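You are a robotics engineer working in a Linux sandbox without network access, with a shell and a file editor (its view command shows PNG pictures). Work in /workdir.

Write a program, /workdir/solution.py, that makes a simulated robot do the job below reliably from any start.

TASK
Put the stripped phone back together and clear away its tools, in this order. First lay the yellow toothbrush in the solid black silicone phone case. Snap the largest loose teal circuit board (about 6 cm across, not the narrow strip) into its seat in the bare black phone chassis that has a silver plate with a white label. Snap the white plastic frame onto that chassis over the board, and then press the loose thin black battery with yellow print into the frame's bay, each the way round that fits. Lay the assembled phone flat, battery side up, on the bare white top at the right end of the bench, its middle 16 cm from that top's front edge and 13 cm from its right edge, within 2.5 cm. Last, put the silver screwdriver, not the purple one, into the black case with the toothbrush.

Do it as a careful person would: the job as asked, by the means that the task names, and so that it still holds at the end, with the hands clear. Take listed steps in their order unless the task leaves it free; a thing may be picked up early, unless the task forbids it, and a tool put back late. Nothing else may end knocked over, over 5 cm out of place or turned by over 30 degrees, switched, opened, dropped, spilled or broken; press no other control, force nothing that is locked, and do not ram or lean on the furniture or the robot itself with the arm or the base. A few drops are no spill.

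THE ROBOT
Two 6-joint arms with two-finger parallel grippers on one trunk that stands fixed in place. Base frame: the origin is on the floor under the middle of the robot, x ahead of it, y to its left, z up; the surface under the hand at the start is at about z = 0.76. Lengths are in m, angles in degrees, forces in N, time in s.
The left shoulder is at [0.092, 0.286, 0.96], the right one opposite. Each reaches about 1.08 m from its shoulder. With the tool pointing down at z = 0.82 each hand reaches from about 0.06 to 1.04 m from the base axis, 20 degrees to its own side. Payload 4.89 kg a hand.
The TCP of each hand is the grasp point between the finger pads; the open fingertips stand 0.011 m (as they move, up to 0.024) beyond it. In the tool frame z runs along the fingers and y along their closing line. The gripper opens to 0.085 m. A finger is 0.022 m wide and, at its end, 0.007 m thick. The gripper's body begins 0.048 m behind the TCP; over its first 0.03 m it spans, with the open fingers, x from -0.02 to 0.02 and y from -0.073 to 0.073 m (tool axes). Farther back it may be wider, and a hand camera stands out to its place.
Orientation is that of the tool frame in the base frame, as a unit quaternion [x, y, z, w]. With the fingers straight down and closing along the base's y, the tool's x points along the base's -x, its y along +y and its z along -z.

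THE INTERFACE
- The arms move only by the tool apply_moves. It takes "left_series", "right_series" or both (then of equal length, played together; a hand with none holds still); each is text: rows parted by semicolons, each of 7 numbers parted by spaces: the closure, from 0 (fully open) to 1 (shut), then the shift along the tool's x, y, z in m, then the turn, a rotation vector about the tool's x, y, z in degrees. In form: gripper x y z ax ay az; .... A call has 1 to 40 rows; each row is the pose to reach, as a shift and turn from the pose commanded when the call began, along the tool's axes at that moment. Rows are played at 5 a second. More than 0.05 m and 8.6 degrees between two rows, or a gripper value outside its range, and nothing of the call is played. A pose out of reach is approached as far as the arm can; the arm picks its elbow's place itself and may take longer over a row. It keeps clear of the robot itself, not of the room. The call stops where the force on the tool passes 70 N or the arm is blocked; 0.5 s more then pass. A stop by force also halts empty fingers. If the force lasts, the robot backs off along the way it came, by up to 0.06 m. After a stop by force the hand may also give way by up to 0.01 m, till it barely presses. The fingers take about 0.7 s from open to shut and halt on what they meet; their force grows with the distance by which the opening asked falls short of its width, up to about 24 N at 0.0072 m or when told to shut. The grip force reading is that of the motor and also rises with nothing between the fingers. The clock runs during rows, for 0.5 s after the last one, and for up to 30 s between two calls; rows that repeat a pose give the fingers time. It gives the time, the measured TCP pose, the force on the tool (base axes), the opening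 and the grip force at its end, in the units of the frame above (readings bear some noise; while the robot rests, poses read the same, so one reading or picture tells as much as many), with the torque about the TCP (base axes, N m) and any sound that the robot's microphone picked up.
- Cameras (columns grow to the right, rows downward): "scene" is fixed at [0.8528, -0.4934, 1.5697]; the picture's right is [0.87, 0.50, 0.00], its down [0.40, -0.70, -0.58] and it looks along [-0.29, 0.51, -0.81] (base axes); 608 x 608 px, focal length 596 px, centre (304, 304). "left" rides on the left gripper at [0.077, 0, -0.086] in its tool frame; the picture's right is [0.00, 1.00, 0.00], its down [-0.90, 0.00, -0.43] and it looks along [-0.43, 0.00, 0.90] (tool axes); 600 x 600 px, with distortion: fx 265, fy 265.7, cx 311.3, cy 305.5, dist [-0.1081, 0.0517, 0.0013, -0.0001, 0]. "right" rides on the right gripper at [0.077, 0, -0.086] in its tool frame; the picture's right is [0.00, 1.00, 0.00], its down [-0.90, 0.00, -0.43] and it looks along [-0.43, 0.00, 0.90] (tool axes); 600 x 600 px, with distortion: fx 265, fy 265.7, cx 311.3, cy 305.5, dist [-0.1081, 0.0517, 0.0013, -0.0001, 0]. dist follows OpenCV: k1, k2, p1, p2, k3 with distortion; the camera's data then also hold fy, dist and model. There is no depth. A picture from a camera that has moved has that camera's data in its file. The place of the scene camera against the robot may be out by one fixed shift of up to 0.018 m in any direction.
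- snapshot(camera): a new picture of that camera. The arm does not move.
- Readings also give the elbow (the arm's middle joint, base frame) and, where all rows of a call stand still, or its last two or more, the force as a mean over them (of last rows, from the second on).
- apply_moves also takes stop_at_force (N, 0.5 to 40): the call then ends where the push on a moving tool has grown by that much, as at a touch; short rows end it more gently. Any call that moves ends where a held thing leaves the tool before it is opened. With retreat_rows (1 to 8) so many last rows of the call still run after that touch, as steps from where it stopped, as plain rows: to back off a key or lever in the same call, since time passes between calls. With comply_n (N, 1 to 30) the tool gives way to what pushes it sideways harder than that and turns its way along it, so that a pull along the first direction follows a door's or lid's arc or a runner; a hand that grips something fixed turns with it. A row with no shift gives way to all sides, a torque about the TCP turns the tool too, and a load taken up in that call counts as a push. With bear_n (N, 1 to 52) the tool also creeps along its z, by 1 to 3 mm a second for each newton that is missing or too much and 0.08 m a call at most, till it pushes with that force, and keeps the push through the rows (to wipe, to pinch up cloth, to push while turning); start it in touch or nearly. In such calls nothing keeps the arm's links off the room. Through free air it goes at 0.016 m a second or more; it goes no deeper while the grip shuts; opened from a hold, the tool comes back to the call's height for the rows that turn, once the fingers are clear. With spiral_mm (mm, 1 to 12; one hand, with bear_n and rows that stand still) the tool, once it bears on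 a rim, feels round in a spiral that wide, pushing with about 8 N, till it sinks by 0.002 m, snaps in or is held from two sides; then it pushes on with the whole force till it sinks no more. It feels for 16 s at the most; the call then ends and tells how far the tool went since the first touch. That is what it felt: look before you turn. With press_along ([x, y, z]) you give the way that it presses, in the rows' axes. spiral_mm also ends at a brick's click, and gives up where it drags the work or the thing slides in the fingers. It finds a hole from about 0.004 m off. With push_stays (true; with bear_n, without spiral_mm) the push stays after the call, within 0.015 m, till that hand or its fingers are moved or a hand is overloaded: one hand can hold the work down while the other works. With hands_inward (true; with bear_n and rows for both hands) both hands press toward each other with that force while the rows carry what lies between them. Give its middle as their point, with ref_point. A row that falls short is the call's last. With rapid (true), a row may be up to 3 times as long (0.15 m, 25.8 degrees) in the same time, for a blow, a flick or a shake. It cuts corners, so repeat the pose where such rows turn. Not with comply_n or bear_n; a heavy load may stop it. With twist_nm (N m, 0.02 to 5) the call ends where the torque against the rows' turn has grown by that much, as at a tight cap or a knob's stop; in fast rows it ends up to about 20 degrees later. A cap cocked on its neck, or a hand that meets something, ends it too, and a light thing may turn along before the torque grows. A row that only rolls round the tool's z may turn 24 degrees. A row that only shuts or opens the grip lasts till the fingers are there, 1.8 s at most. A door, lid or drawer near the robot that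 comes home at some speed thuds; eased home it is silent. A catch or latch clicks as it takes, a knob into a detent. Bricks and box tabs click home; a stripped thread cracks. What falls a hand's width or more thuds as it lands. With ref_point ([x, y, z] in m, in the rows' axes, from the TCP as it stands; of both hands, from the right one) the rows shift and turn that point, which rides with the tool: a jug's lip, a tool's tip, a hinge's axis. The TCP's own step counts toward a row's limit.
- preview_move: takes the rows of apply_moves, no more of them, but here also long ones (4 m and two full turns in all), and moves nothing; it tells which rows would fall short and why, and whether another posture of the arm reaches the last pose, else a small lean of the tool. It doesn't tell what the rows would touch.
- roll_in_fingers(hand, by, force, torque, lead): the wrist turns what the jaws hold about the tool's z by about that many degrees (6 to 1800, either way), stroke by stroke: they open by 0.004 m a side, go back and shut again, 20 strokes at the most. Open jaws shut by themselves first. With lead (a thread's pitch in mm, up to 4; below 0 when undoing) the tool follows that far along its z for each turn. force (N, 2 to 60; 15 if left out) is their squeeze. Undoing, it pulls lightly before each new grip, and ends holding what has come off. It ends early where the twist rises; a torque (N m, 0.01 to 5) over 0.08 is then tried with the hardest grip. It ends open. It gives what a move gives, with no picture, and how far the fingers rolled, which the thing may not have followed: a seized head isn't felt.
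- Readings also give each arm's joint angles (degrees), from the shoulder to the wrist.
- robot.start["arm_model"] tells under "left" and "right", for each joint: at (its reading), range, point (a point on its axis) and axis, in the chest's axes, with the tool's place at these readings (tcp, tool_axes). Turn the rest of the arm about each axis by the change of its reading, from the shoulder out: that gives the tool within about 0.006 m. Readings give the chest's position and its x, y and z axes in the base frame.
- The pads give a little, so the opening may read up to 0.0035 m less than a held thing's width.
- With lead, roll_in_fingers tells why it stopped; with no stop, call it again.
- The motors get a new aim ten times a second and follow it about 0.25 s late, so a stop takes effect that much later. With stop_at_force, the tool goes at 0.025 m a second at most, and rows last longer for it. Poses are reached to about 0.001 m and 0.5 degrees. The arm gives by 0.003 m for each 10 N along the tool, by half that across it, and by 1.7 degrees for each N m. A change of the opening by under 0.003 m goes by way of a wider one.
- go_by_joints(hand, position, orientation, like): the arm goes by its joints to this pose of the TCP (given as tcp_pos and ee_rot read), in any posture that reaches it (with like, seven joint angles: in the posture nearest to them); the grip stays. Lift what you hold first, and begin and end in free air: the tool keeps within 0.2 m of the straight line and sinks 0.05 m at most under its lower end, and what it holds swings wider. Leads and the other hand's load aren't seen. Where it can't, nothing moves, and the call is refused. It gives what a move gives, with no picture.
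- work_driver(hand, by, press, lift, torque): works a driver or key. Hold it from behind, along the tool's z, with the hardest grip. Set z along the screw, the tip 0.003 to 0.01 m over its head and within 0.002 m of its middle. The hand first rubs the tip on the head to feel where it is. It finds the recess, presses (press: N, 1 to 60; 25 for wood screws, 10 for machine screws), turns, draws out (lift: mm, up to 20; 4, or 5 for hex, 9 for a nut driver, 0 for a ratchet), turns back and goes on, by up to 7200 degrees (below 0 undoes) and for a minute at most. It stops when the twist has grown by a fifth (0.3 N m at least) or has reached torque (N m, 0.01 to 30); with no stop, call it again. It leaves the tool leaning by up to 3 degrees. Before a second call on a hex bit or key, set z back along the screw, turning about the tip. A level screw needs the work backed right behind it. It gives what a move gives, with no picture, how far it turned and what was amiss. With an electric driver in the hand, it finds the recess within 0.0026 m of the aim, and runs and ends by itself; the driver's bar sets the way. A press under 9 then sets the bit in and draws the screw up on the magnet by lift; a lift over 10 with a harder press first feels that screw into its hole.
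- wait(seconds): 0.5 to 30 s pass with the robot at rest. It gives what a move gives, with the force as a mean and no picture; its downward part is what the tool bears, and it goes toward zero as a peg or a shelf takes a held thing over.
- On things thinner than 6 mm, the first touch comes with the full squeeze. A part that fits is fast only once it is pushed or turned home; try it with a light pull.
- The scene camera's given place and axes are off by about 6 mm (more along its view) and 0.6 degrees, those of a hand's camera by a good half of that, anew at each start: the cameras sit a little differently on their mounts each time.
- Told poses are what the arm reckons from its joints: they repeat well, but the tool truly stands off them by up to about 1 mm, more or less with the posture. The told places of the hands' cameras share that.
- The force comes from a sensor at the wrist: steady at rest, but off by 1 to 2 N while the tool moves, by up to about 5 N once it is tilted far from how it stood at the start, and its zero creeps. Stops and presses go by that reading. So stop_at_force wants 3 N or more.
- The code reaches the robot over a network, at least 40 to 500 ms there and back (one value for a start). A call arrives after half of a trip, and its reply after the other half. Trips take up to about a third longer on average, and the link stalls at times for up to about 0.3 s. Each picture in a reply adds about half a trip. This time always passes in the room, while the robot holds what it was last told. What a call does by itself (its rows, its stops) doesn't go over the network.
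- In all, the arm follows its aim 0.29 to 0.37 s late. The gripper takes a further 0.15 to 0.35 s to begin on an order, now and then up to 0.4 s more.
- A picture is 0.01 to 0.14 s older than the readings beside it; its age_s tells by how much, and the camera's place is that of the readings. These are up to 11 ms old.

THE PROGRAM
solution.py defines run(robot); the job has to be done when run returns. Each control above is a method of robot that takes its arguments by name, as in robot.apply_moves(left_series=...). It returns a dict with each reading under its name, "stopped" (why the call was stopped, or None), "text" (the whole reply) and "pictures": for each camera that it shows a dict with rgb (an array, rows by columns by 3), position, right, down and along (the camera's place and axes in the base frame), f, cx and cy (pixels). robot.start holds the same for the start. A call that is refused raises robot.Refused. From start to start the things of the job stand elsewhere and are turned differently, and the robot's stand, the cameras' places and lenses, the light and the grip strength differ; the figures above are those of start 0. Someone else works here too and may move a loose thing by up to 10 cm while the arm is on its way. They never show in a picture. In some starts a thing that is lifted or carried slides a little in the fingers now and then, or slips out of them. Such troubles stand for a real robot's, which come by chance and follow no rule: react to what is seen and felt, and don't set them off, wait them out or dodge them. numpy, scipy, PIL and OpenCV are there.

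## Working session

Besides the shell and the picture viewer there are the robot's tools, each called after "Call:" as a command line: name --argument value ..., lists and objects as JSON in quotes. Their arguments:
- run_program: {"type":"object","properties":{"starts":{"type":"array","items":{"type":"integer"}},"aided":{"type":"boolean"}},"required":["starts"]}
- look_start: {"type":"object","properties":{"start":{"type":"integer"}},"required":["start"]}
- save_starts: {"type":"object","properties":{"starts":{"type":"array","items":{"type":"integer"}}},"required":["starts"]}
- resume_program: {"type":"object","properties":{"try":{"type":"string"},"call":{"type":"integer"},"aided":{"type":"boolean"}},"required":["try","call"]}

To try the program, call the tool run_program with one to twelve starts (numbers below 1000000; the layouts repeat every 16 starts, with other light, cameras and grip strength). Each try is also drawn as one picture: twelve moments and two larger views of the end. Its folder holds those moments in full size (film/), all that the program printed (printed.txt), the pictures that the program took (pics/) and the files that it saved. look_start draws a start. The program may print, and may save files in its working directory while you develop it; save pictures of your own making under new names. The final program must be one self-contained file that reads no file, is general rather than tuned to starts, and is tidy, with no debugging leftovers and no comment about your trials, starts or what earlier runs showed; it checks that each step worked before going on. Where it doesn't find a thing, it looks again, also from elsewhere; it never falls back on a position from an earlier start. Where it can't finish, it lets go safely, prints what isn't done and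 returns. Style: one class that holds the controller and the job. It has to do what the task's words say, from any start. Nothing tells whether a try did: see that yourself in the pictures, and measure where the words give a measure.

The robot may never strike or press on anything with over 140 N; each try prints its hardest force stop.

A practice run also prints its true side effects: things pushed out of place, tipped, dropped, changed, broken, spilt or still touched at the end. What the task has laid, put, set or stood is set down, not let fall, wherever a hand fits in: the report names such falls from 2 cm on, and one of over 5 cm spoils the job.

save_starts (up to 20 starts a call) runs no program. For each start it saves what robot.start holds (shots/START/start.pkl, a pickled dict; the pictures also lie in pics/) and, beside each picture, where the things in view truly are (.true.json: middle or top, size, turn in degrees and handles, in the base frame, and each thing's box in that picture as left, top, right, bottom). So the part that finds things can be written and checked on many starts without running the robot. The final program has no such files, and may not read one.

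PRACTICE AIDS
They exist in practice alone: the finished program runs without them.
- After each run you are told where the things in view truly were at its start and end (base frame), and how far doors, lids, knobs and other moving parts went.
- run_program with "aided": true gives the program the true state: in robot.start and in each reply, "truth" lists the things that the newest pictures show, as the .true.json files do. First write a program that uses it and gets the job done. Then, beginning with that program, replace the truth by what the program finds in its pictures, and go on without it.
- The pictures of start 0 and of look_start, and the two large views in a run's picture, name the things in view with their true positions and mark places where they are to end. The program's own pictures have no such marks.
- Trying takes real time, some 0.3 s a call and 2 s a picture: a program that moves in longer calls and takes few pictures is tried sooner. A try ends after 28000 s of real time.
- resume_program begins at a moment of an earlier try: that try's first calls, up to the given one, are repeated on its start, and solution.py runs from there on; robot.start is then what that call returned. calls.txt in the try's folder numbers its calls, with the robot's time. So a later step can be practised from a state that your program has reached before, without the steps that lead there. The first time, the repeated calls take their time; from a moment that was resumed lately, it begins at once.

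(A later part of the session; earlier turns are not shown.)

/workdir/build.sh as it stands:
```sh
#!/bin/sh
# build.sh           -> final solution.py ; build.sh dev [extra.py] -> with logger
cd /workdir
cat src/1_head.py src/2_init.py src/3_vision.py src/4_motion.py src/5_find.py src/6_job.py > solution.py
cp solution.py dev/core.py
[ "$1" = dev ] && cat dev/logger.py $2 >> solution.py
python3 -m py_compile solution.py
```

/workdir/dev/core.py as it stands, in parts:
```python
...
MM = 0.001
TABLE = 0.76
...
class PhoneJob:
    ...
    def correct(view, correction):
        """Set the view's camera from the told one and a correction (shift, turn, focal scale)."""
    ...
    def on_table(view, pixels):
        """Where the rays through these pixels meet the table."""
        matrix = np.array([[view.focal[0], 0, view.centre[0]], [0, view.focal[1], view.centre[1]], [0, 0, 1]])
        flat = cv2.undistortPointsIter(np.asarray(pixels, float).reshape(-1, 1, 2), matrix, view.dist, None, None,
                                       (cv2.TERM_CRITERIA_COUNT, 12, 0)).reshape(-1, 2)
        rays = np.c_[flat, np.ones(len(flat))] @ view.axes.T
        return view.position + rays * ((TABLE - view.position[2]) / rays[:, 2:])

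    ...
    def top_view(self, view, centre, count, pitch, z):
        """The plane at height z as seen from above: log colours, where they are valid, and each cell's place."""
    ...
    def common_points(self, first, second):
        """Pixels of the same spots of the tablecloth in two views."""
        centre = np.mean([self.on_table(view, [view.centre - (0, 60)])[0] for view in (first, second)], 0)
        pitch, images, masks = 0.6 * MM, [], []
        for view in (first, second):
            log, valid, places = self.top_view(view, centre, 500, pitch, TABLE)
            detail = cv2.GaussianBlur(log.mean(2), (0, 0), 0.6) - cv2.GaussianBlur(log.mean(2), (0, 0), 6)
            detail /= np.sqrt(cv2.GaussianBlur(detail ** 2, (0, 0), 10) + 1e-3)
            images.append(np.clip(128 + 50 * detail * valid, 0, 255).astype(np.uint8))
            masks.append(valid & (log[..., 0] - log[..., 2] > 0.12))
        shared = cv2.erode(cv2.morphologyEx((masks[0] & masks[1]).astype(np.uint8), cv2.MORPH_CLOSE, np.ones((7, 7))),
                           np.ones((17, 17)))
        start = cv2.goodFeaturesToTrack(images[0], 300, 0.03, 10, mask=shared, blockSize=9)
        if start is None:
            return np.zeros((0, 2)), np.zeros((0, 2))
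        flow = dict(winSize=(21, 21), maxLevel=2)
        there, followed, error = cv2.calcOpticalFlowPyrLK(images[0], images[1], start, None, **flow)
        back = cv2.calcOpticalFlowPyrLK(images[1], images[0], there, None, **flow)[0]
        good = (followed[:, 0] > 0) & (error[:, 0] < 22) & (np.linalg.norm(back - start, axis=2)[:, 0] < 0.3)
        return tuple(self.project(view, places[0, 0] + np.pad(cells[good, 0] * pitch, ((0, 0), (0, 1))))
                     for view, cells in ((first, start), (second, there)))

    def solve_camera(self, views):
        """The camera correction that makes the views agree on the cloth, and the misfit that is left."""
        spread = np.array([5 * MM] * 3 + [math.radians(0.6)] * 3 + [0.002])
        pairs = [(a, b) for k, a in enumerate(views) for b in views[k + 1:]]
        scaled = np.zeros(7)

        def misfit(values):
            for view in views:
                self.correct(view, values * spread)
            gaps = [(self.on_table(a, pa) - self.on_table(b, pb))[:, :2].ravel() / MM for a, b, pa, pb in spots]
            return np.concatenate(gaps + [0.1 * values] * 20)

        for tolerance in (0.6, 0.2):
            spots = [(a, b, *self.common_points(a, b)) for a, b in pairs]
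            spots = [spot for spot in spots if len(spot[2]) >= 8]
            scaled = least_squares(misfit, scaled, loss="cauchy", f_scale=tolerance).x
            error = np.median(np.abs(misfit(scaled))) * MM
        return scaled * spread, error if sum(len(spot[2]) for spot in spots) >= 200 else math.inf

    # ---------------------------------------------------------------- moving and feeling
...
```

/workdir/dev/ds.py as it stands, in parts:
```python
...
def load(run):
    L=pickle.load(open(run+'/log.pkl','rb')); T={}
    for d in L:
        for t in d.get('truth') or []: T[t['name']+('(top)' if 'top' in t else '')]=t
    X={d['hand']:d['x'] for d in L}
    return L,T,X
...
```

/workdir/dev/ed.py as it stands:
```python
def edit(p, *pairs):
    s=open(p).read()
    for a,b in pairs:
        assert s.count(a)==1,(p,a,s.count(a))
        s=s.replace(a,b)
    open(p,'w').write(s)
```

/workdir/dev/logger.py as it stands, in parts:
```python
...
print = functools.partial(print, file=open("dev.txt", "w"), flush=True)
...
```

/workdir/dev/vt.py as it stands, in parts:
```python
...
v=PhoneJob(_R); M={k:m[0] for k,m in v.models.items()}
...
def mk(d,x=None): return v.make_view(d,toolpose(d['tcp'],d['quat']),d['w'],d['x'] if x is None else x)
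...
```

```bash
cd /workdir; cat src/5_find*; cat dev/vt.py; cat dev/logger.py
```

```text
    # ---------------------------------------------------------------- looking around

    def cloth_spot(self, views):
        """The middle of the warm-coloured cloth, as far as both hands reach it with ease."""
        total = count = 0
        for view in views:
            log, valid, places = self.top_view(view, (0.62, 0.0), 160, 4 * MM, TABLE)
            total, count = total + np.clip(log[..., 0] - log[..., 2], -0.5, 0.6) * valid, count + valid
        warmth = cv2.blur(total / np.maximum(count, 1), (36, 36))
        for shoulder in SHOULDERS.values():
            warmth[np.linalg.norm(places[..., :2] - shoulder, axis=2) > REACH - 0.11] = -1
        return places[np.unravel_index(warmth.argmax(), warmth.shape)][:2]

    def calibrate(self):
        """Find how the hand's camera really sits, from views of the cloth with the wrist turned and shifted."""
        results = []
        for shift in ((0, 0), (0, 0.06), (0.04, 0.03)):
            self.travel(self.cloth + shift, MIDDLE)
            views = [self.look_from(self.cloth + shift + beyond * self.direction(heading), TABLE + 0.065, heading)
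                     for beyond, heading in ((0.035, -70), (0.06, 0), (0.01, 0), (0.035, 70))]
            results.append(self.solve_camera(views))
            if results[-1][1] < 0.25 * MM:
                break
        self.correction[self.hand] = min(results, key=lambda result: result[1])[0]
        self.calibrated.add(self.hand)

    def find_corner(self, view):
        """The fit of the white top's front right corner in a view, or None."""
        log, valid, places = self.top_view(view, view.position, 300, 2.5 * MM, TABLE)
        brightness = log.mean(2)
        white = valid & (np.ptp(log, axis=2) < 0.22) & (brightness > np.percentile(brightness[valid], 97) - 0.4)
        white = cv2.morphologyEx(white.astype(np.uint8), cv2.MORPH_OPEN, np.ones((13, 13), np.uint8))
        count, labels, stats, _ = cv2.connectedComponentsWithStats(white)
        if count < 2:
            return None
        cells = places[labels == 1 + stats[1:, cv2.CC_STAT_AREA].argmax()]
        guess = self.pose(*cells[(cells[:, 0] + cells[:, 1]).argmin()], 0)
        fit = self.fit(view, self.edge_model(["corner"], 1.0, 3 * MM), guess, slack=12 * MM)
        return fit if fit.score > 0.7 and fit.seen > 0.7 else None

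    def get_bearings(self):
        """Make room, calibrate the right camera and find the white top, from whose corner the bench is measured."""
        self.park()
        self.hand = "right"
        self.cloth = self.cloth_spot([self.look_from((0.62, -0.02), HIGH)])
        self.use("right")
        self.travel(self.cloth, HIGH)
        for place in ((0.62, -0.3), (0.7, -0.4), (0.54, -0.2), (0.78, -0.3), (0.6, -0.52)):
            fit = self.find_corner(self.look_from(place, HIGH))
            if fit:
                self.corner = self.level(fit.pose)
                self.travel(self.cloth, HIGH)
                return
        raise RuntimeError("the white top was not found")

    def bench(self, place):
        """A place on the bench in the base frame."""
        return self.apply(self.corner, (*place, 0))[:2]

    def survey(self, hand, sweep):
        """Views of a hand's part of the bench; each further sweep takes new ones from other places."""
        if sweep or hand not in self.surveys:
            self.use(hand)
            shift, heading = (((0, 0), 0), ((0.06, 0.07), 25), ((-0.06, 0.04), -25))[sweep]
            self.surveys[hand] = [self.look_from(self.bench(np.add(station, shift)), MIDDLE, heading)
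                                  for station in STATIONS[hand]]
        return self.surveys[hand]

    def in_work_area(self, pose):
        """Whether a hand gets near there, leaving alone the back of the white top, where tall things stand."""
        back, left, _ = self.apply(np.linalg.inv(self.corner), pose[:3, 3])
        near = min(self.stretch(hand, pose[:2, 3]) for hand in SHOULDERS) < REACH + 0.08
        return near and back > -0.2 and left > 0 and (back < 0.2 or left > 0.2)

    def paint_along(self, fit, start, end, weights, percentile=50):
        """The colour on a stretch of a thing's axis, against the bright parts of its view; nan if it is hidden."""
        white = np.percentile(fit.view.rgb[fit.view.free > 0][::7].mean(1), 90) + 12.0
        pixels = self.project(fit.view, self.apply(fit.pose, np.linspace((0, start, 8), (0, end, 8), 25) * MM))[None]
        free = self.sample(fit.view.free, pixels, False)[0] > 0
        values = np.log((self.sample(fit.view.rgb, pixels)[0][free] + 12.0) / white) @ weights
        return np.percentile(values, percentile) if free.any() else math.nan

    def has_paint(self, name, fit):
        """Whether a fit shows the thing's own colours, and on the screwdriver its bright cone and its dark cap."""
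        if not all(least < self.paint_along(fit, *stretch) < most for *stretch, least, most in PAINT.get(name, ())):
            return False
        if name != "screwdriver":
            return True
        cone, handle, cap = (self.paint_along(fit, start, end, BRIGHT, percentile)
                             for start, end, percentile in ((-42, -18, 85), (15, 45, 50), (48, 66, 15)))
        return cone > handle + 0.15 and cap < handle - 0.25

    def settle(self, view, model, guess):
        """The better of two fits: lying as guessed, or tilted on top of something."""
        flat = self.fit(view, model, guess, slack=4 * MM)
        propped = self.fit(view, model, flat.pose, lift=4 * MM, lean=4.0)
        return propped if propped.score > flat.score + 0.08 and propped.pose[2, 3] > TABLE - 2 * MM else flat

    def sightings(self, name, views, near=None, looks=None):
        """Where the views show a thing in its first few looks (or all), maybe near a pose; the best fit first."""
        fits = []
        for view in views:
            for model in self.models[name][:looks]:
                guesses = self.proposals(view, model)
                if near is not None:
                    guesses = [near] + [guess for guess in guesses if self.apart(guess, near) < 0.16]
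                fits += [self.settle(view, model, guess) for guess in guesses]
        found = []
        for fit in sorted(fits, key=lambda fit: -fit.score * min(fit.seen + 0.3, 1.0) * len(fit.model.xy) ** 0.6):
            fresh = all(self.apart(fit.pose, other.pose) > 0.03 for other in found)
            if fresh and fit.score > 0.85 * THINGS[name].least and fit.seen > 0.35 and self.has_paint(name, fit):
                found.append(fit)
        return [fit for fit in found if self.in_work_area(fit.pose)]

    def hand_for(self, place, wish):
        """The wished hand if it reaches a place, or else the nearer one."""
        nearer = min(SHOULDERS, key=lambda hand: self.stretch(hand, place))
        return wish if self.stretch(wish, place) <= REACH else nearer

    def inspect(self, name, lead, hand=None):
        """Look closely where a thing should be, following it if it is near; its fit, or None."""
        thing = THINGS[name]
        for _ in range(3):
            self.use(self.hand_for(lead[:2, 3], hand or thing.hand))
            heading = self.fold(self.yaw(lead) + 90)
            view = self.look_from(lead[:2, 3] + thing.beyond * self.direction(heading), thing.height, heading)
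            fit = next(iter(self.sightings(name, [view], lead)), None)
            if fit is None:
                return None
            if self.apart(fit.pose, lead) < 0.015 and abs(self.fold(self.yaw(fit.pose) - self.yaw(lead))) < 15:
                return fit if fit.score > thing.least else None
            lead = fit.pose
        return None

    def leads(self, name):
        """Poses worth a close look for a thing, likeliest first; when they run out, it looks around anew."""
        own = THINGS[name].hand
        for sweep in range(3):
            for hand in [own] + [other for other in SHOULDERS if other != own and sweep]:
                if name in self.known and not sweep:
                    poses = [self.known[name]]
                else:
                    fits = self.sightings(name, self.survey(hand, sweep), looks=None if sweep else 1)
                    poses = [fit.pose for fit in fits[:3 if sweep else 2]]
                for pose in poses:
                    yield pose
                    if pose is poses[0]:
                        view = self.look_from(pose[:2, 3], MIDDLE)
                        yield from [fit.pose for fit in self.sightings(name, [view], pose)[:2]]

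    def locate(self, name, hand=None):
        """A close fit of a thing as it lies now; the hand that took the view is then the working one."""
        for lead in self.leads(name):
            fit = self.inspect(name, lead, hand)
            if fit:
                self.known[name] = fit.pose
                return fit
        raise RuntimeError(f"the {name} was not found")

import sys,time,json; sys.path.insert(0,'/workdir/dev')
from geo import save,hs,vs,gam,grid,pickle
from core import *
class _R: start={h+k:val for h in ('left','right') for k,val in (('_ee_rot',[0,1,0,0]),('_tcp_pos',[.5,0,1]))}
v=PhoneJob(_R); M={k:m[0] for k,m in v.models.items()}
def toolpose(p,q):
    T=np.eye(4); T[:3,:3]=Rotation.from_quat(q).as_matrix(); T[:3,3]=p; return T
def mk(d,x=None): return v.make_view(d,toolpose(d['tcp'],d['quat']),d['w'],d['x'] if x is None else x)
def draw(view,fits,k=3,pad=15,mask=True):
    im=gam(view.told['rgb'],0.75); 
    if mask: im=np.where(view.free[...,None]>0,im,(im*0.6+np.array([0,0,90])).astype(np.uint8))
    im=cv2.resize(im,None,fx=k,fy=k,interpolation=cv2.INTER_CUBIC); A=[]
    for f in fits:
        e=v.edges_near(view,f.model,f.pose,2); A.append(e.pixels)
        for p,h,vi in zip(e.pixels,e.found&e.aligned&(np.abs(e.offset)<1.2),e.visible):
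            cv2.circle(im,(int(round(p[0]*k+(k-1)/2)),int(round(p[1]*k+(k-1)/2))),1,(0,255,0) if h else ((255,0,0) if vi else (0,0,255)),-1)
    if not A or pad is None: return im
    A=np.vstack(A); lo=(np.clip(A.min(0)-pad,0,590)*k).astype(int); hi=(np.clip(A.max(0)+pad,10,600)*k).astype(int)
    return im[lo[1]:hi[1],lo[0]:hi[0]]
def desc(f): return '%7.2f %7.2f %5.2f yaw %7.2f tilt %.1f seen %.2f score %.2f'%(*(f.pose[:2,3]*1000),(f.pose[2,3]-TABLE)*1000,v.yaw(f.pose),v.tilt(f.pose),f.seen,f.score)


import functools, pickle, traceback
_print = print
print = functools.partial(print, file=open("dev.txt", "w"), flush=True)
KEYS = ('toothbrush', 'silver screwdriver', 'black silicone case', 'phone chassis', 'main circuit board', 'white phone frame', 'phone battery')
class X(PhoneJob):
    log = []
    def desc(self, f): return 'None' if f is None else '%7.2f %7.2f %5.2f yaw %7.2f tilt %.1f seen %.2f score %.2f' % (*(f.pose[:2, 3] * 1000), (f.pose[2, 3] - TABLE) * 1000, self.yaw(f.pose), self.tilt(f.pose), f.seen, f.score)
    def play(self, shifts, turns=None, **o):
        h = self.hand
        a = self.nudged(self.aim[h], np.r_[shifts[-1], np.radians(turns[-1]) if turns is not None else np.zeros(3)])
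        r = super().play(shifts, turns, **o); X.calls += 1
        n = self.now; g = self.difference(a, self.tool())
        extra = [l for l in n['text'].split('\n') if not any(l.startswith(k) for k in ('time', 'left_', 'right_', 'chest', 'left joints', 'right joints', 'truth'))]
        print('   c%d %.0f' % (X.calls, n['time']), h[0], '%.1f %.1f tip %.1f' % (*(self.tool()[:2, 3] * 1000), self.tip_height() * 1000), 'yaw %.1f' % self.heading(), 'gap %.1f %.1f %.1f %.1f' % (*(g[:3] * 1000), np.degrees(g[5])), 'w %.1f' % (self.opening() * 1000), 'Fz', n[h + '_ft_force'][2], 'g', n[h + '_finger_force'], *(o.values()), *[e[:11] + e[-60:] if e.startswith("stopped") and 'force on the tool changed' not in e else 'TOUCH' if e.startswith('stopped') else e[:200] for e in extra])
        return r
    calls = 0
    def listen(self, reply):
        self.reply = reply
        for th in reply.get("truth") or []: self.T[th['name'] + ('(top)' if 'top' in th else '')] = th
        return super().listen(reply)
    T = {}; seen = {}
    def look(self):
        v = super().look(); X.calls += 1
        d = dict(v.told); t = self.tool()
        stack = [f.name for f in traceback.extract_stack()[:-1]]
        d.update(tcp=t[:3, 3], quat=Rotation.from_matrix(t[:3, :3]).as_quat(), w=self.opening(), name=[s for s in stack if s not in ('look_from', '<listcomp>')][-1], truth=self.reply.get('truth'), x=self.correction[self.hand], hand=self.hand,
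                 load=self.load and (self.load.name, self.load.hold.copy()), known={k: p.copy() for k, p in self.known.items()})
        print('  P%d c%d %s' % (len(self.log), X.calls, d['name'])); self.log.append(d)
        for th in d['truth'] or []:
            if th['name'] in KEYS and 'centre' in th:
                old = self.seen.get(th['name']); self.seen[th['name']] = th
                if old and (np.abs(np.subtract(old['centre'], th['centre'])).max() > 0.003 or abs(old['tilt'] - th['tilt']) > 2):
                    print('TRUE', th['name'], old['centre'], old['yaw'], '->', th['centre'], th['yaw'], 'tilt', th['tilt'], 'HELD' if self.load else '')
        return v
    def solve_camera(self, views):
        r = super().solve_camera(views); print('calib', self.hand, np.round(r[0][:3] * 1000, 2), np.round(np.degrees(r[0][3:6]), 2), round(r[0][6], 4), round(r[1] * 1000, 3)); return r
    def find_corner(self, v):
        f = super().find_corner(v); print('corner', self.desc(f)); return f
    def sightings(self, name, views, near=None, looks=None):
        r = super().sightings(name, views, near, looks); print(' sight', name, ' | '.join(self.desc(f) for f in r[:3])); return r
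    def locate(self, name, hand=None):
        f = super().locate(name, hand); print('LOCATED', name, self.desc(f)); return f
    def follow(self, name, fit, view):
        f = super().follow(name, fit, view); print(' follow', name, self.desc(f)); return f
    def brush_ends(self, view):
        r = super().brush_ends(view); print(' ends', r.round(2)); return r
    def pick(self, name, pose, grip, end=None):
        print('TRY', name, 'ends' if grip.turn == 0 else 'sides')
        r = super().pick(name, pose, grip, end); print('PICK', name, r); return r
    def check_load(self, stopped):
        name, h0 = self.load.name, self.load.hold.copy()
        r = super().check_load(stopped)
        if r is not None:
            h = DOWN @ self.load.hold
            print(' HOLD', name, np.round(h[:3, 3] * 1000, 1), 'yaw %.1f tilt %.1f' % (self.yaw(h), self.tilt(h)), 'moved', np.round((h - DOWN @ h0)[:3, 3] * 1000, 1))
        return r
    def fit(self, view, model, guess, **k):
        f = super().fit(view, model, guess, **k)
        if traceback.extract_stack()[-2].name == 'check_load' or traceback.extract_stack()[-3].name == 'check_load': print('     load fit', self.desc(f))
        return f
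def main(job): job.do()
def run(robot):
    job = X(robot)
    try: main(job)
    except BaseException: print(traceback.format_exc()); raise
    finally:
        pickle.dump(job.log, open('log.pkl', 'wb'))
        for k in ('toothbrush', 'silver screwdriver', 'black silicone case', 'phone chassis', 'main circuit board', 'white phone frame', 'phone battery'):
            if k in job.T: print('truth', k, *[job.T[k].get(q) for q in ('centre', 'yaw', 'tilt', 'foot_top_z')])
        _print(''.join(l for l in open('dev.txt') if l.startswith(('Stopped', 'The '))))
```

```bash
cd /workdir; cat > dev/cal1.py <<'E'
from vt import *
import itertools
log=pickle.load(open(sys.argv[1]+'/log.pkl','rb'))
idx=[i for i,d in enumerate(log) if d['name']=='calibrate']
print(idx,[log[i]['hand'] for i in idx])
for k in range(0,len(idx),4):
    views=[mk(log[i],np.zeros(7)) for i in idx[k:k+4]]
    for (i,a),(j,b) in itertools.combinations(enumerate(views),2):
        pa,pb=v.common_points(a,b)
        g=(v.on_table(a,pa)-v.on_table(b,pb))[:,:2]*1000 if len(pa) else np.zeros((1,2))
        print(i,j,len(pa),np.median(g,0).round(1),g.std(0).round(1))
    x,e=v.solve_camera(views); print((x[:3]*1000).round(2),np.degrees(x[3:6]).round(2),x[6],e*1000)
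    for (i,a),(j,b) in itertools.combinations(enumerate(views),2):
        pa,pb=v.common_points(a,b)
        g=(v.on_table(a,pa)-v.on_table(b,pb))[:,:2]*1000 if len(pa) else np.zeros((1,2))
        print(i,j,len(pa),np.median(g,0).round(1),g.std(0).round(1))
E
cd dev; python3 cal1.py ../runs/023_start1009
```

```text
[1, 2, 3, 4, 23, 24, 25, 26] ['right', 'right', 'right', 'right', 'left', 'left', 'left', 'left']
0 1 218 [-0.2 -1.6] [0.2 0.2]
0 2 247 [-0.6 -1.3] [0.2 0.2]
0 3 264 [ 0.7 -2.5] [0.1 0.2]
1 2 222 [-0.3  0.3] [0.1 0.1]
1 3 207 [ 0.9 -0.9] [0.2 0.2]
2 3 246 [ 1.3 -1.2] [0.2 0.2]
[-0.99 -2.06  0.05] [-0.24  0.26 -0.27] 0.003351100785127561 0.0678286160343336
0 1 218 [0.1 0. ] [0.1 0.1]
0 2 253 [ 0.1 -0. ] [0.1 0.1]
0 3 265 [-0. -0.] [0.2 0.1]
1 2 216 [0. 0.] [0.1 0.1]
1 3 204 [-0.1 -0. ] [0.2 0.2]
2 3 244 [-0.1 -0. ] [0.2 0.1]
0 1 113 [ 2.1 -4.4] [1.2 5.5]
0 2 119 [ 2.1 -4.3] [1.1 5.6]
0 3 90 [-5.2  0.3] [0.3 4.2]
1 2 230 [ 0.3 -0. ] [0.1 0.1]
1 3 176 [-7.2  4.7] [2.7 0.4]
2 3 210 [-7.4  4.7] [2.8 0.2]
[-7.49 -0.06 -0.63] [-0.07  0.18  0.09] 0.0006488234106080819 0.10211328359629318
0 1 83 [-4.3 -0. ] [1.8 3.5]
0 2 87 [-4.5 -0. ] [1.8 3.2]
0 3 33 [-6.5 -0.1] [2.1 0.2]
1 2 228 [-0. -0.] [0.1 0.1]
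1 3 73 [-2.2  0.1] [5.8 0.2]
2 3 68 [-2.1  0. ] [5.7 0.2]
```

```bash
cd /workdir/dev; cat > cal2.py <<'E'
from vt import *
import itertools
log=pickle.load(open(sys.argv[1]+'/log.pkl','rb'))
idx=[i for i,d in enumerate(log) if d['name']=='calibrate'][4:8]
views=[mk(log[i],np.zeros(7)) for i in idx]
centre=np.mean([v.on_table(view,[view.centre-(0,60)])[0] for view in views],0)
ims=[]
for view in views:
    log_,valid,places=v.top_view(view,centre,500,0.6*MM,TABLE)
    detail=cv2.GaussianBlur(log_.mean(2),(0,0),0.6)-cv2.GaussianBlur(log_.mean(2),(0,0),6)
    detail/=np.sqrt(cv2.GaussianBlur(detail**2,(0,0),10)+1e-3)
    ims.append(np.clip(128+50*detail*valid,0,255).astype(np.uint8))
cv2.imwrite('a.png',np.vstack([np.hstack(ims[:2]),np.hstack(ims[2:])]))
for (i,a),(j,b) in itertools.combinations(enumerate(views),2):
    pa,pb=v.common_points(a,b)
    g=((v.on_table(a,pa)-v.on_table(b,pb))[:,:2]*1000/1.5).round()*1.5
    u,c=np.unique(g,axis=0,return_counts=True)
    print(i,j,[(tuple(u[k]),c[k]) for k in np.argsort(-c)[:6]])
E
python3 cal2.py ../runs/023_start1009 | sed 's/np.float64//g; s/np.int64//g'
```

```text
0 1 [(((1.5), (-4.5)), (54)), (((3.0), (-4.5)), (29)), (((1.5), (7.5)), (15)), (((3.0), (7.5)), (9)), (((1.5), (9.0)), (3)), (((3.0), (9.0)), (2))]
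0 2 [(((1.5), (-4.5)), (51)), (((3.0), (-4.5)), (33)), (((1.5), (7.5)), (22)), (((3.0), (7.5)), (9)), (((3.0), (9.0)), (3)), (((-9.0), (-4.5)), (1))]
0 3 [(((-4.5), (0.0)), (41)), (((-6.0), (0.0)), (30)), (((-6.0), (12.0)), (7)), (((-6.0), (1.5)), (5)), (((-4.5), (13.5)), (4)), (((-4.5), (1.5)), (2))]
1 2 [(((0.0), (-0.0)), (229)), (((1.5), (-0.0)), (1))]
1 3 [(((-7.5), (4.5)), (165)), (((4.5), (4.5)), (10)), (((-6.0), (0.0)), (1))]
2 3 [(((-7.5), (4.5)), (193)), (((4.5), (4.5)), (13)), (((-7.5), (3.0)), (2)), (((-6.0), (4.5)), (2))]
```

View /workdir/dev/a.png

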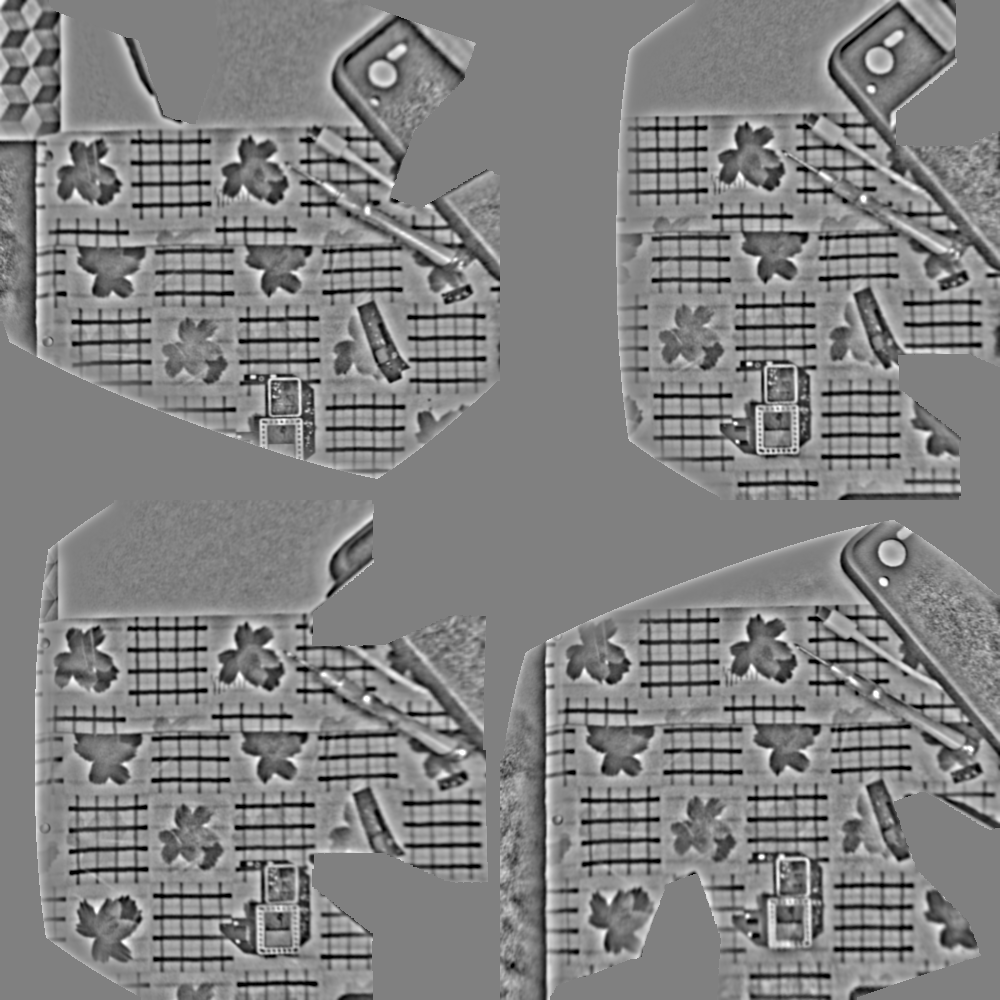

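```bash
cd /workdir; python3 - <<'E'
import sys; sys.path.insert(0,'dev')
from ed import edit
import glob
p=glob.glob('src/3_vision*')[0]
edit(p,
('''        """Pixels of the same spots of the tablecloth in two views."""
''','''        """Pixels of the same spots of the tablecloth in two views.

        Its checks repeat, so the views are first matched as a whole, and each spot is then followed from there.
        """
'''),
('''        flow = dict(winSize=(21, 21), maxLevel=2)
        there, followed, error = cv2.calcOpticalFlowPyrLK(images[0], images[1], start, None, **flow)
        back = cv2.calcOpticalFlowPyrLK(images[1], images[0], there, None, **flow)[0]
''','''        before, after = (fft.fft2((image - 128.0) * shared) for image in images)
        agreement = np.roll(fft.ifft2(after * np.conj(before)).real, (50, 50), (0, 1))[:101, :101]
        shift = np.float32(np.unravel_index(agreement.argmax(), agreement.shape)[::-1]) - 50
        flow = dict(winSize=(21, 21), maxLevel=1, flags=cv2.OPTFLOW_USE_INITIAL_FLOW)
        there, followed, error = cv2.calcOpticalFlowPyrLK(images[0], images[1], start, start + shift, **flow)
        back = cv2.calcOpticalFlowPyrLK(images[1], images[0], there, there - shift, **flow)[0]
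'''),
('''        """The camera correction that makes the views agree on the cloth, and the misfit that is left."""
''','''        """The camera correction that makes the views agree on the cloth, and the misfit left in the worst pair."""
'''),
('''        def misfit(values):
            for view in views:
                self.correct(view, values * spread)
            gaps = [(self.on_table(a, pa) - self.on_table(b, pb))[:, :2].ravel() / MM for a, b, pa, pb in spots]
            return np.concatenate(gaps + [0.1 * values] * 20)

        for tolerance in (0.6, 0.2):
            spots = [(a, b, *self.common_points(a, b)) for a, b in pairs]
            spots = [spot for spot in spots if len(spot[2]) >= 8]
            scaled = least_squares(misfit, scaled, loss="cauchy", f_scale=tolerance).x
            error = np.median(np.abs(misfit(scaled))) * MM
        return scaled * spread, error if sum(len(spot[2]) for spot in spots) >= 200 else math.inf
''','''        def gaps(values):
            for view in views:
                self.correct(view, values * spread)
            return [(self.on_table(a, pa) - self.on_table(b, pb))[:, :2] for a, b, pa, pb in spots]

        def misfit(values):
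            return np.concatenate([gap.ravel() / MM for gap in gaps(values)] + [0.1 * values] * 20)

        for tolerance in (0.6, 0.2):
            spots = [(a, b, *self.common_points(a, b)) for a, b in pairs]
            spots = [spot for spot in spots if len(spot[2]) >= 20]
            scaled = least_squares(misfit, scaled, loss="cauchy", f_scale=tolerance).x
            errors = [np.median(np.linalg.norm(gap, axis=1)) for gap in gaps(scaled)]
        return scaled * spread, max(errors) if len(spots) == len(pairs) else math.inf
'''))
E
./build.sh; cd dev; python3 cal1.py ../runs/023_start1009; ls -d ../runs/*/log.pkl | wc -l;  ls -d ../runs/*/log.pkl | tr '\n' ' '
```

```text
[1, 2, 3, 4, 23, 24, 25, 26] ['right', 'right', 'right', 'right', 'left', 'left', 'left', 'left']
0 1 218 [-0.2 -1.6] [0.2 0.2]
0 2 247 [-0.6 -1.3] [0.2 0.2]
0 3 263 [ 0.7 -2.5] [0.1 0.2]
1 2 223 [-0.3  0.3] [0.1 0.1]
1 3 207 [ 0.9 -0.9] [0.2 0.2]
2 3 246 [ 1.3 -1.2] [0.2 0.2]
[-1.   -2.06  0.06] [-0.24  0.26 -0.27] 0.003295909943917696 0.18816547494778582
0 1 218 [0.1 0. ] [0.1 0.1]
0 2 251 [ 0.1 -0. ] [0.1 0.1]
0 3 266 [-0. -0.] [0.2 0.1]
1 2 215 [0. 0.] [0.1 0.1]
1 3 204 [-0.1 -0. ] [0.2 0.2]
2 3 245 [-0.1 -0. ] [0.2 0.1]
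0 1 231 [2.2 8.1] [0.2 0.2]
0 2 237 [2.3 8. ] [0.3 0.2]
0 3 230 [-5.1 12.8] [0.2 0.2]
1 2 230 [ 0.3 -0. ] [0.1 0.1]
1 3 217 [-7.2  4.7] [0.2 0.2]
2 3 252 [-7.4  4.7] [0.2 0.2]
[2.08 5.92 2.14] [-0.15  0.18  0.18] 0.0007969632273716827 0.3508798347462746
0 1 227 [ 0.3 -0.1] [0.2 0.2]
0 2 260 [ 0.2 -0.1] [0.2 0.1]
0 3 265 [-0.  -0.1] [0.1 0.1]
1 2 225 [0. 0.] [0.1 0.1]
1 3 245 [-0.3  0. ] [0.2 0.1]
2 3 266 [-0.2  0. ] [0.2 0.2]
81
../runs/002_start0/log.pkl ../runs/003_start0/log.pkl ../runs/004_start0/log.pkl ../runs/005_start0/log.pkl ../runs/006_start0/log.pkl ../runs/007_start0/log.pkl ../runs/008_start1/log.pkl ../runs/008_start10/log.pkl ../runs/008_start12/log.pkl ../runs/008_start13/log.pkl ../runs/008_start15/log.pkl ../runs/008_start3/log.pkl ../runs/008_start5/log.pkl ../runs/008_start9/log.pkl ../runs/009_start0/log.pkl ../runs/009_start1/log.pkl ../runs/010_start0/log.pkl ../runs/010_start1/log.pkl ../runs/010_start2/log.pkl ../runs/010_start4/log.pkl ../runs/011_start0/log.pkl ../runs/011_start2/log.pkl ../runs/011_start3/log.pkl ../runs/011_start6/log.pkl ../runs/012_start10/log.pkl ../runs/012_start11/log.pkl ../runs/012_start12/log.pkl ../runs/012_start5/log.pkl ../runs/012_start6/log.pkl ../runs/012_start7/log.pkl ../runs/012_start8/log.pkl ../runs/012_start9/log.pkl ../runs/013_start5/log.pkl ../runs/014_start1/log.pkl ../runs/014_start10/log.pkl ../runs/014_start12/log.pkl ../runs/014_start13/log.pkl ../runs/014_start14/log.pkl ../runs/014_start5/log.pkl ../runs/015_start0/log.pkl ../runs/015_start1/log.pkl ../runs/015_start3/log.pkl ../runs/015_start5/log.pkl ../runs/015_start6/log.pkl ../runs/015_start8/log.pkl ../runs/016_start0/log.pkl ../runs/016_start2/log.pkl ../runs/016_start4/log.pkl ../runs/016_start7/log.pkl ../runs/016_start9/log.pkl ../runs/017_start0/log.pkl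 ../runs/017_start11/log.pkl ../runs/017_start15/log.pkl ../runs/017_start3/log.pkl ../runs/017_start4/log.pkl ../runs/017_start9/log.pkl ../runs/019_start0/log.pkl ../runs/019_start11/log.pkl ../runs/019_start15/log.pkl ../runs/019_start2/log.pkl ../runs/019_start3/log.pkl ../runs/019_start4/log.pkl ../runs/019_start7/log.pkl ../runs/019_start9/log.pkl ../runs/020_start1/log.pkl ../runs/020_start10/log.pkl ../runs/020_start2/log.pkl ../runs/020_start8/log.pkl ../runs/021_start103/log.pkl ../runs/021_start104/log.pkl ../runs/021_start105/log.pkl ../runs/021_start106/log.pkl ../runs/021_start107/log.pkl ../runs/021_start108/log.pkl ../runs/021_start109/log.pkl ../runs/021_start110/log.pkl ../runs/021_start111/log.pkl ../runs/021_start112/log.pkl ../runs/021_start113/log.pkl ../runs/021_start114/log.pkl ../runs/023_start1009/log.pkl 
```

```bash
cd /workdir/dev; cat > cal3.py <<'E'
from vt import *
import glob
rng=np.random.default_rng(int(sys.argv[1]))
def fake(d,x):
    view=mk(d,x); e=dict(d); e['position']=view.position; e['right'],e['down'],e['along']=view.axes.T; return e
for f in sum((sorted(glob.glob('../runs/%s/log.pkl'%p)) for p in sys.argv[2:]),[]):
    log=pickle.load(open(f,'rb'))
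    idx=[i for i,d in enumerate(log) if d['name']=='calibrate']
    for k in range(0,len(idx),4):
        ds=[log[i] for i in idx[k:k+4]]; h=ds[0]['hand']
        old=[d['x'] for d in log if d['hand']==h][-1]
        views=[mk(d,np.zeros(7)) for d in ds]
        t=time.process_time(); x,e=v.solve_camera(views); t=time.process_time()-t
        v.correct(views[1],x); px=np.array([[300,200],[150,300],[450,300],[300,380.]]); A=v.on_table(views[1],px)
        v.correct(views[1],old); B=v.on_table(views[1],px)
        # injected: a mount that is off by a further amount
        big=x+np.r_[rng.choice([-1,1],3)*rng.uniform(5,11,3)*MM,np.radians(rng.uniform(-1,1,3)),0]; big[6]=0
        vs_=[mk(fake(d,big),np.zeros(7)) for d in ds]
        x2,e2=v.solve_camera(vs_); v.correct(vs_[1],x2); C=v.on_table(vs_[1],px)
        print(f.split('/')[2],h[0],(x[:3]*1000).round(1),'err %.2f'%(e*1000),'vs old %.2f'%(np.abs(A-B).max()*1000),'| injected err %.2f off %.2f'%(e2*1000,np.abs(A-C).max()*1000),'%.1fs'%t,flush=True)
E
(python3 cal3.py 1 '021_*' '023_*' > c1.txt 2>&1 &  python3 cal3.py 2 '019_*' '020_*' '014_start1[2-4]' '014_start5' '015_start6' > c2.txt 2>&1; wait); cat c1.txt c2.txt
```

```text
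021_start103 r [-1.   2.3 -4.2] err 0.19 vs old 0.00 | injected err 0.19 off 0.03 2.1s
021_start103 l [-1.2  1.3  2.9] err 0.23 vs old 0.00 | injected err 0.22 off 0.11 2.5s
021_start104 r [  4.5   3.5 -10. ] err 0.18 vs old 0.01 | injected err 0.18 off 0.01 2.3s
021_start104 l [ 2.8 -2.5 -6.4] err 0.24 vs old 0.00 | injected err 0.25 off 0.01 2.4s
021_start105 r [-5.2 -1.3  8.6] err 0.09 vs old 0.00 | injected err 0.09 off 0.03 1.9s
021_start105 l [ 0.2 -3.7  2.1] err 0.15 vs old 0.00 | injected err 0.14 off 0.03 2.3s
021_start106 r [-1.9  1.4 -3.8] err 0.13 vs old 0.00 | injected err 0.12 off 0.01 2.6s
021_start106 l [0.4 0.3 2.2] err 0.12 vs old 0.00 | injected err 0.12 off 0.01 2.1s
021_start107 r [1.4 2.1 0.2] err 0.21 vs old 0.00 | injected err 0.21 off 0.01 2.0s
021_start107 l [ 1.5 -1.8 -5.7] err 0.30 vs old 0.00 | injected err 0.30 off 0.02 1.7s
021_start108 r [ 0.5  0.3 -0.7] err 0.46 vs old 0.00 | injected err 0.45 off 0.03 2.5s
021_start108 l [-0.6 -0.3 -1.6] err 0.25 vs old 0.00 | injected err 0.25 off 0.04 2.3s
021_start109 r [1.2 4.3 1.7] err 0.26 vs old 0.00 | injected err 0.26 off 0.04 2.3s
021_start109 l [ 1.2  1.7 -1.9] err 0.30 vs old 0.00 | injected err 0.23 off 0.07 2.0s
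021_start110 r [ 0.3 -1.6  2. ] err 0.16 vs old 0.00 | injected err 0.16 off 0.01 2.4s
021_start110 l [ 1.   1.3 -4.4] err 0.21 vs old 0.00 | injected err 0.21 off 0.03 2.0s
021_start111 r [1.  0.2 3.3] err 0.20 vs old 0.00 | injected err 0.19 off 0.04 2.2s
021_start111 l [-0.1  3.3  3.1] err 0.16 vs old 0.01 | injected err 0.16 off 0.00 2.3s
021_start112 r [-0.1 -1.1 -6.6] err 0.24 vs old 0.00 | injected err 0.22 off 0.06 2.1s
021_start112 l [ 0.6  2.7 -6.5] err 0.18 vs old 0.00 | injected err 0.18 off 0.02 2.0s
021_start113 r [ 1.  -3.3 -0.9] err 0.13 vs old 0.00 | injected err 0.11 off 0.03 2.3s
021_start113 l [ 1.8 -3.8  1.9] err 0.31 vs old 0.00 | injected err 0.32 off 0.04 2.1s
021_start114 r [ 4.2 -0.8 -4.8] err 0.16 vs old 0.00 | injected err 0.16 off 0.02 2.0s
021_start114 l [-1.2 -0.5  3.8] err 0.19 vs old 0.00 | injected err 0.18 off 0.06 2.1s
023_start1009 r [-1.  -2.1  0.1] err 0.19 vs old 0.00 | injected err 0.16 off 0.05 2.3s
023_start1009 l [2.1 5.9 2.1] err 0.35 vs old 9.64 | injected err 0.35 off 0.02 2.2s
019_start0 r [0.  1.6 7.3] err 0.18 vs old 0.00 | injected err 0.18 off 0.01 2.4s
019_start11 r [-1.3  1.7 -2.9] err 0.18 vs old 0.00 | injected err 0.18 off 0.02 2.7s
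019_start15 r [ 2.4  2.4 -1.9] err 0.58 vs old 0.00 | injected err 0.55 off 0.18 2.6s
019_start2 r [0.5 0.1 1.7] err 0.24 vs old 0.00 | injected err 0.22 off 0.07 2.2s
019_start3 r [ 1.4  0.6 -5.8] err 0.20 vs old 0.00 | injected err 0.20 off 0.00 2.3s
019_start4 r [ 4.1  1.3 -4.3] err 0.40 vs old 0.00 | injected err 0.39 off 0.03 2.6s
019_start7 r [-1.6  2.7  1.5] err 0.25 vs old 0.00 | injected err 0.24 off 0.01 2.2s
019_start7 l [ 2.  -3.9  0.3] err 0.32 vs old 0.01 | injected err 0.33 off 0.05 2.3s
019_start9 r [ 3.8 -2.  -4.9] err 0.31 vs old 0.01 | injected err 0.29 off 0.04 1.6s
020_start1 r [-3.7  0.9  5.1] err 0.25 vs old 0.00 | injected err 0.22 off 0.06 2.2s
020_start1 l [ 1.9  0.8 -9.7] err 0.18 vs old 0.00 | injected err 0.17 off 0.03 2.4s
020_start10 r [ 3.2 -3.6 -2.2] err 0.25 vs old 0.01 | injected err 0.24 off 0.02 1.9s
020_start10 l [ 1.1  2.  -2.4] err 0.19 vs old 0.00 | injected err 0.18 off 0.03 1.9s
020_start2 r [0.7 0.1 1.8] err 0.27 vs old 0.00 | injected err 0.27 off 0.06 2.4s
020_start2 l [ 1.8 -3.7  0.5] err 0.24 vs old 0.00 | injected err 0.23 off 0.03 2.2s
020_start8 r [0.2 0.4 0.3] err 0.21 vs old 0.00 | injected err 0.21 off 0.02 1.9s
020_start8 l [-1.3 -1.2 -0.4] err 0.13 vs old 0.00 | injected err 0.13 off 0.01 2.1s
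014_start12 r [-3.  1. -6.] err 0.13 vs old 0.00 | injected err 0.13 off 0.05 2.1s
014_start12 l [1.7 1.5 5.3] err 0.12 vs old 0.00 | injected err 0.12 off 0.05 2.4s
014_start13 r [ 1.7  2.5 -1.1] err 0.26 vs old 0.00 | injected err 0.24 off 0.06 2.4s
014_start13 l [ 1.7 -0.9  0.4] err 0.21 vs old 0.00 | injected err 0.19 off 0.03 2.2s
014_start14 r [ 0.1 -1.5  4.5] err 0.15 vs old 0.00 | injected err 0.14 off 0.02 2.3s
014_start14 l [ 0.4 -2.1  2.7] err 0.19 vs old 0.00 | injected err 0.17 off 0.04 2.1s
014_start5 r [-1.7  2.4 -1.5] err 0.27 vs old 0.00 | injected err 0.28 off 0.01 1.9s
014_start5 l [ 3.4 -4.3  4.4] err 0.19 vs old 0.00 | injected err 0.20 off 0.01 2.1s
015_start6 r [ 2.5  0.4 -4.6] err 0.33 vs old 0.00 | injected err 0.35 off 0.08 1.9s
015_start6 l [ 1.4 -0.5 -3.2] err 0.17 vs old 0.01 | injected err 0.17 off 0.04 2.4s
```

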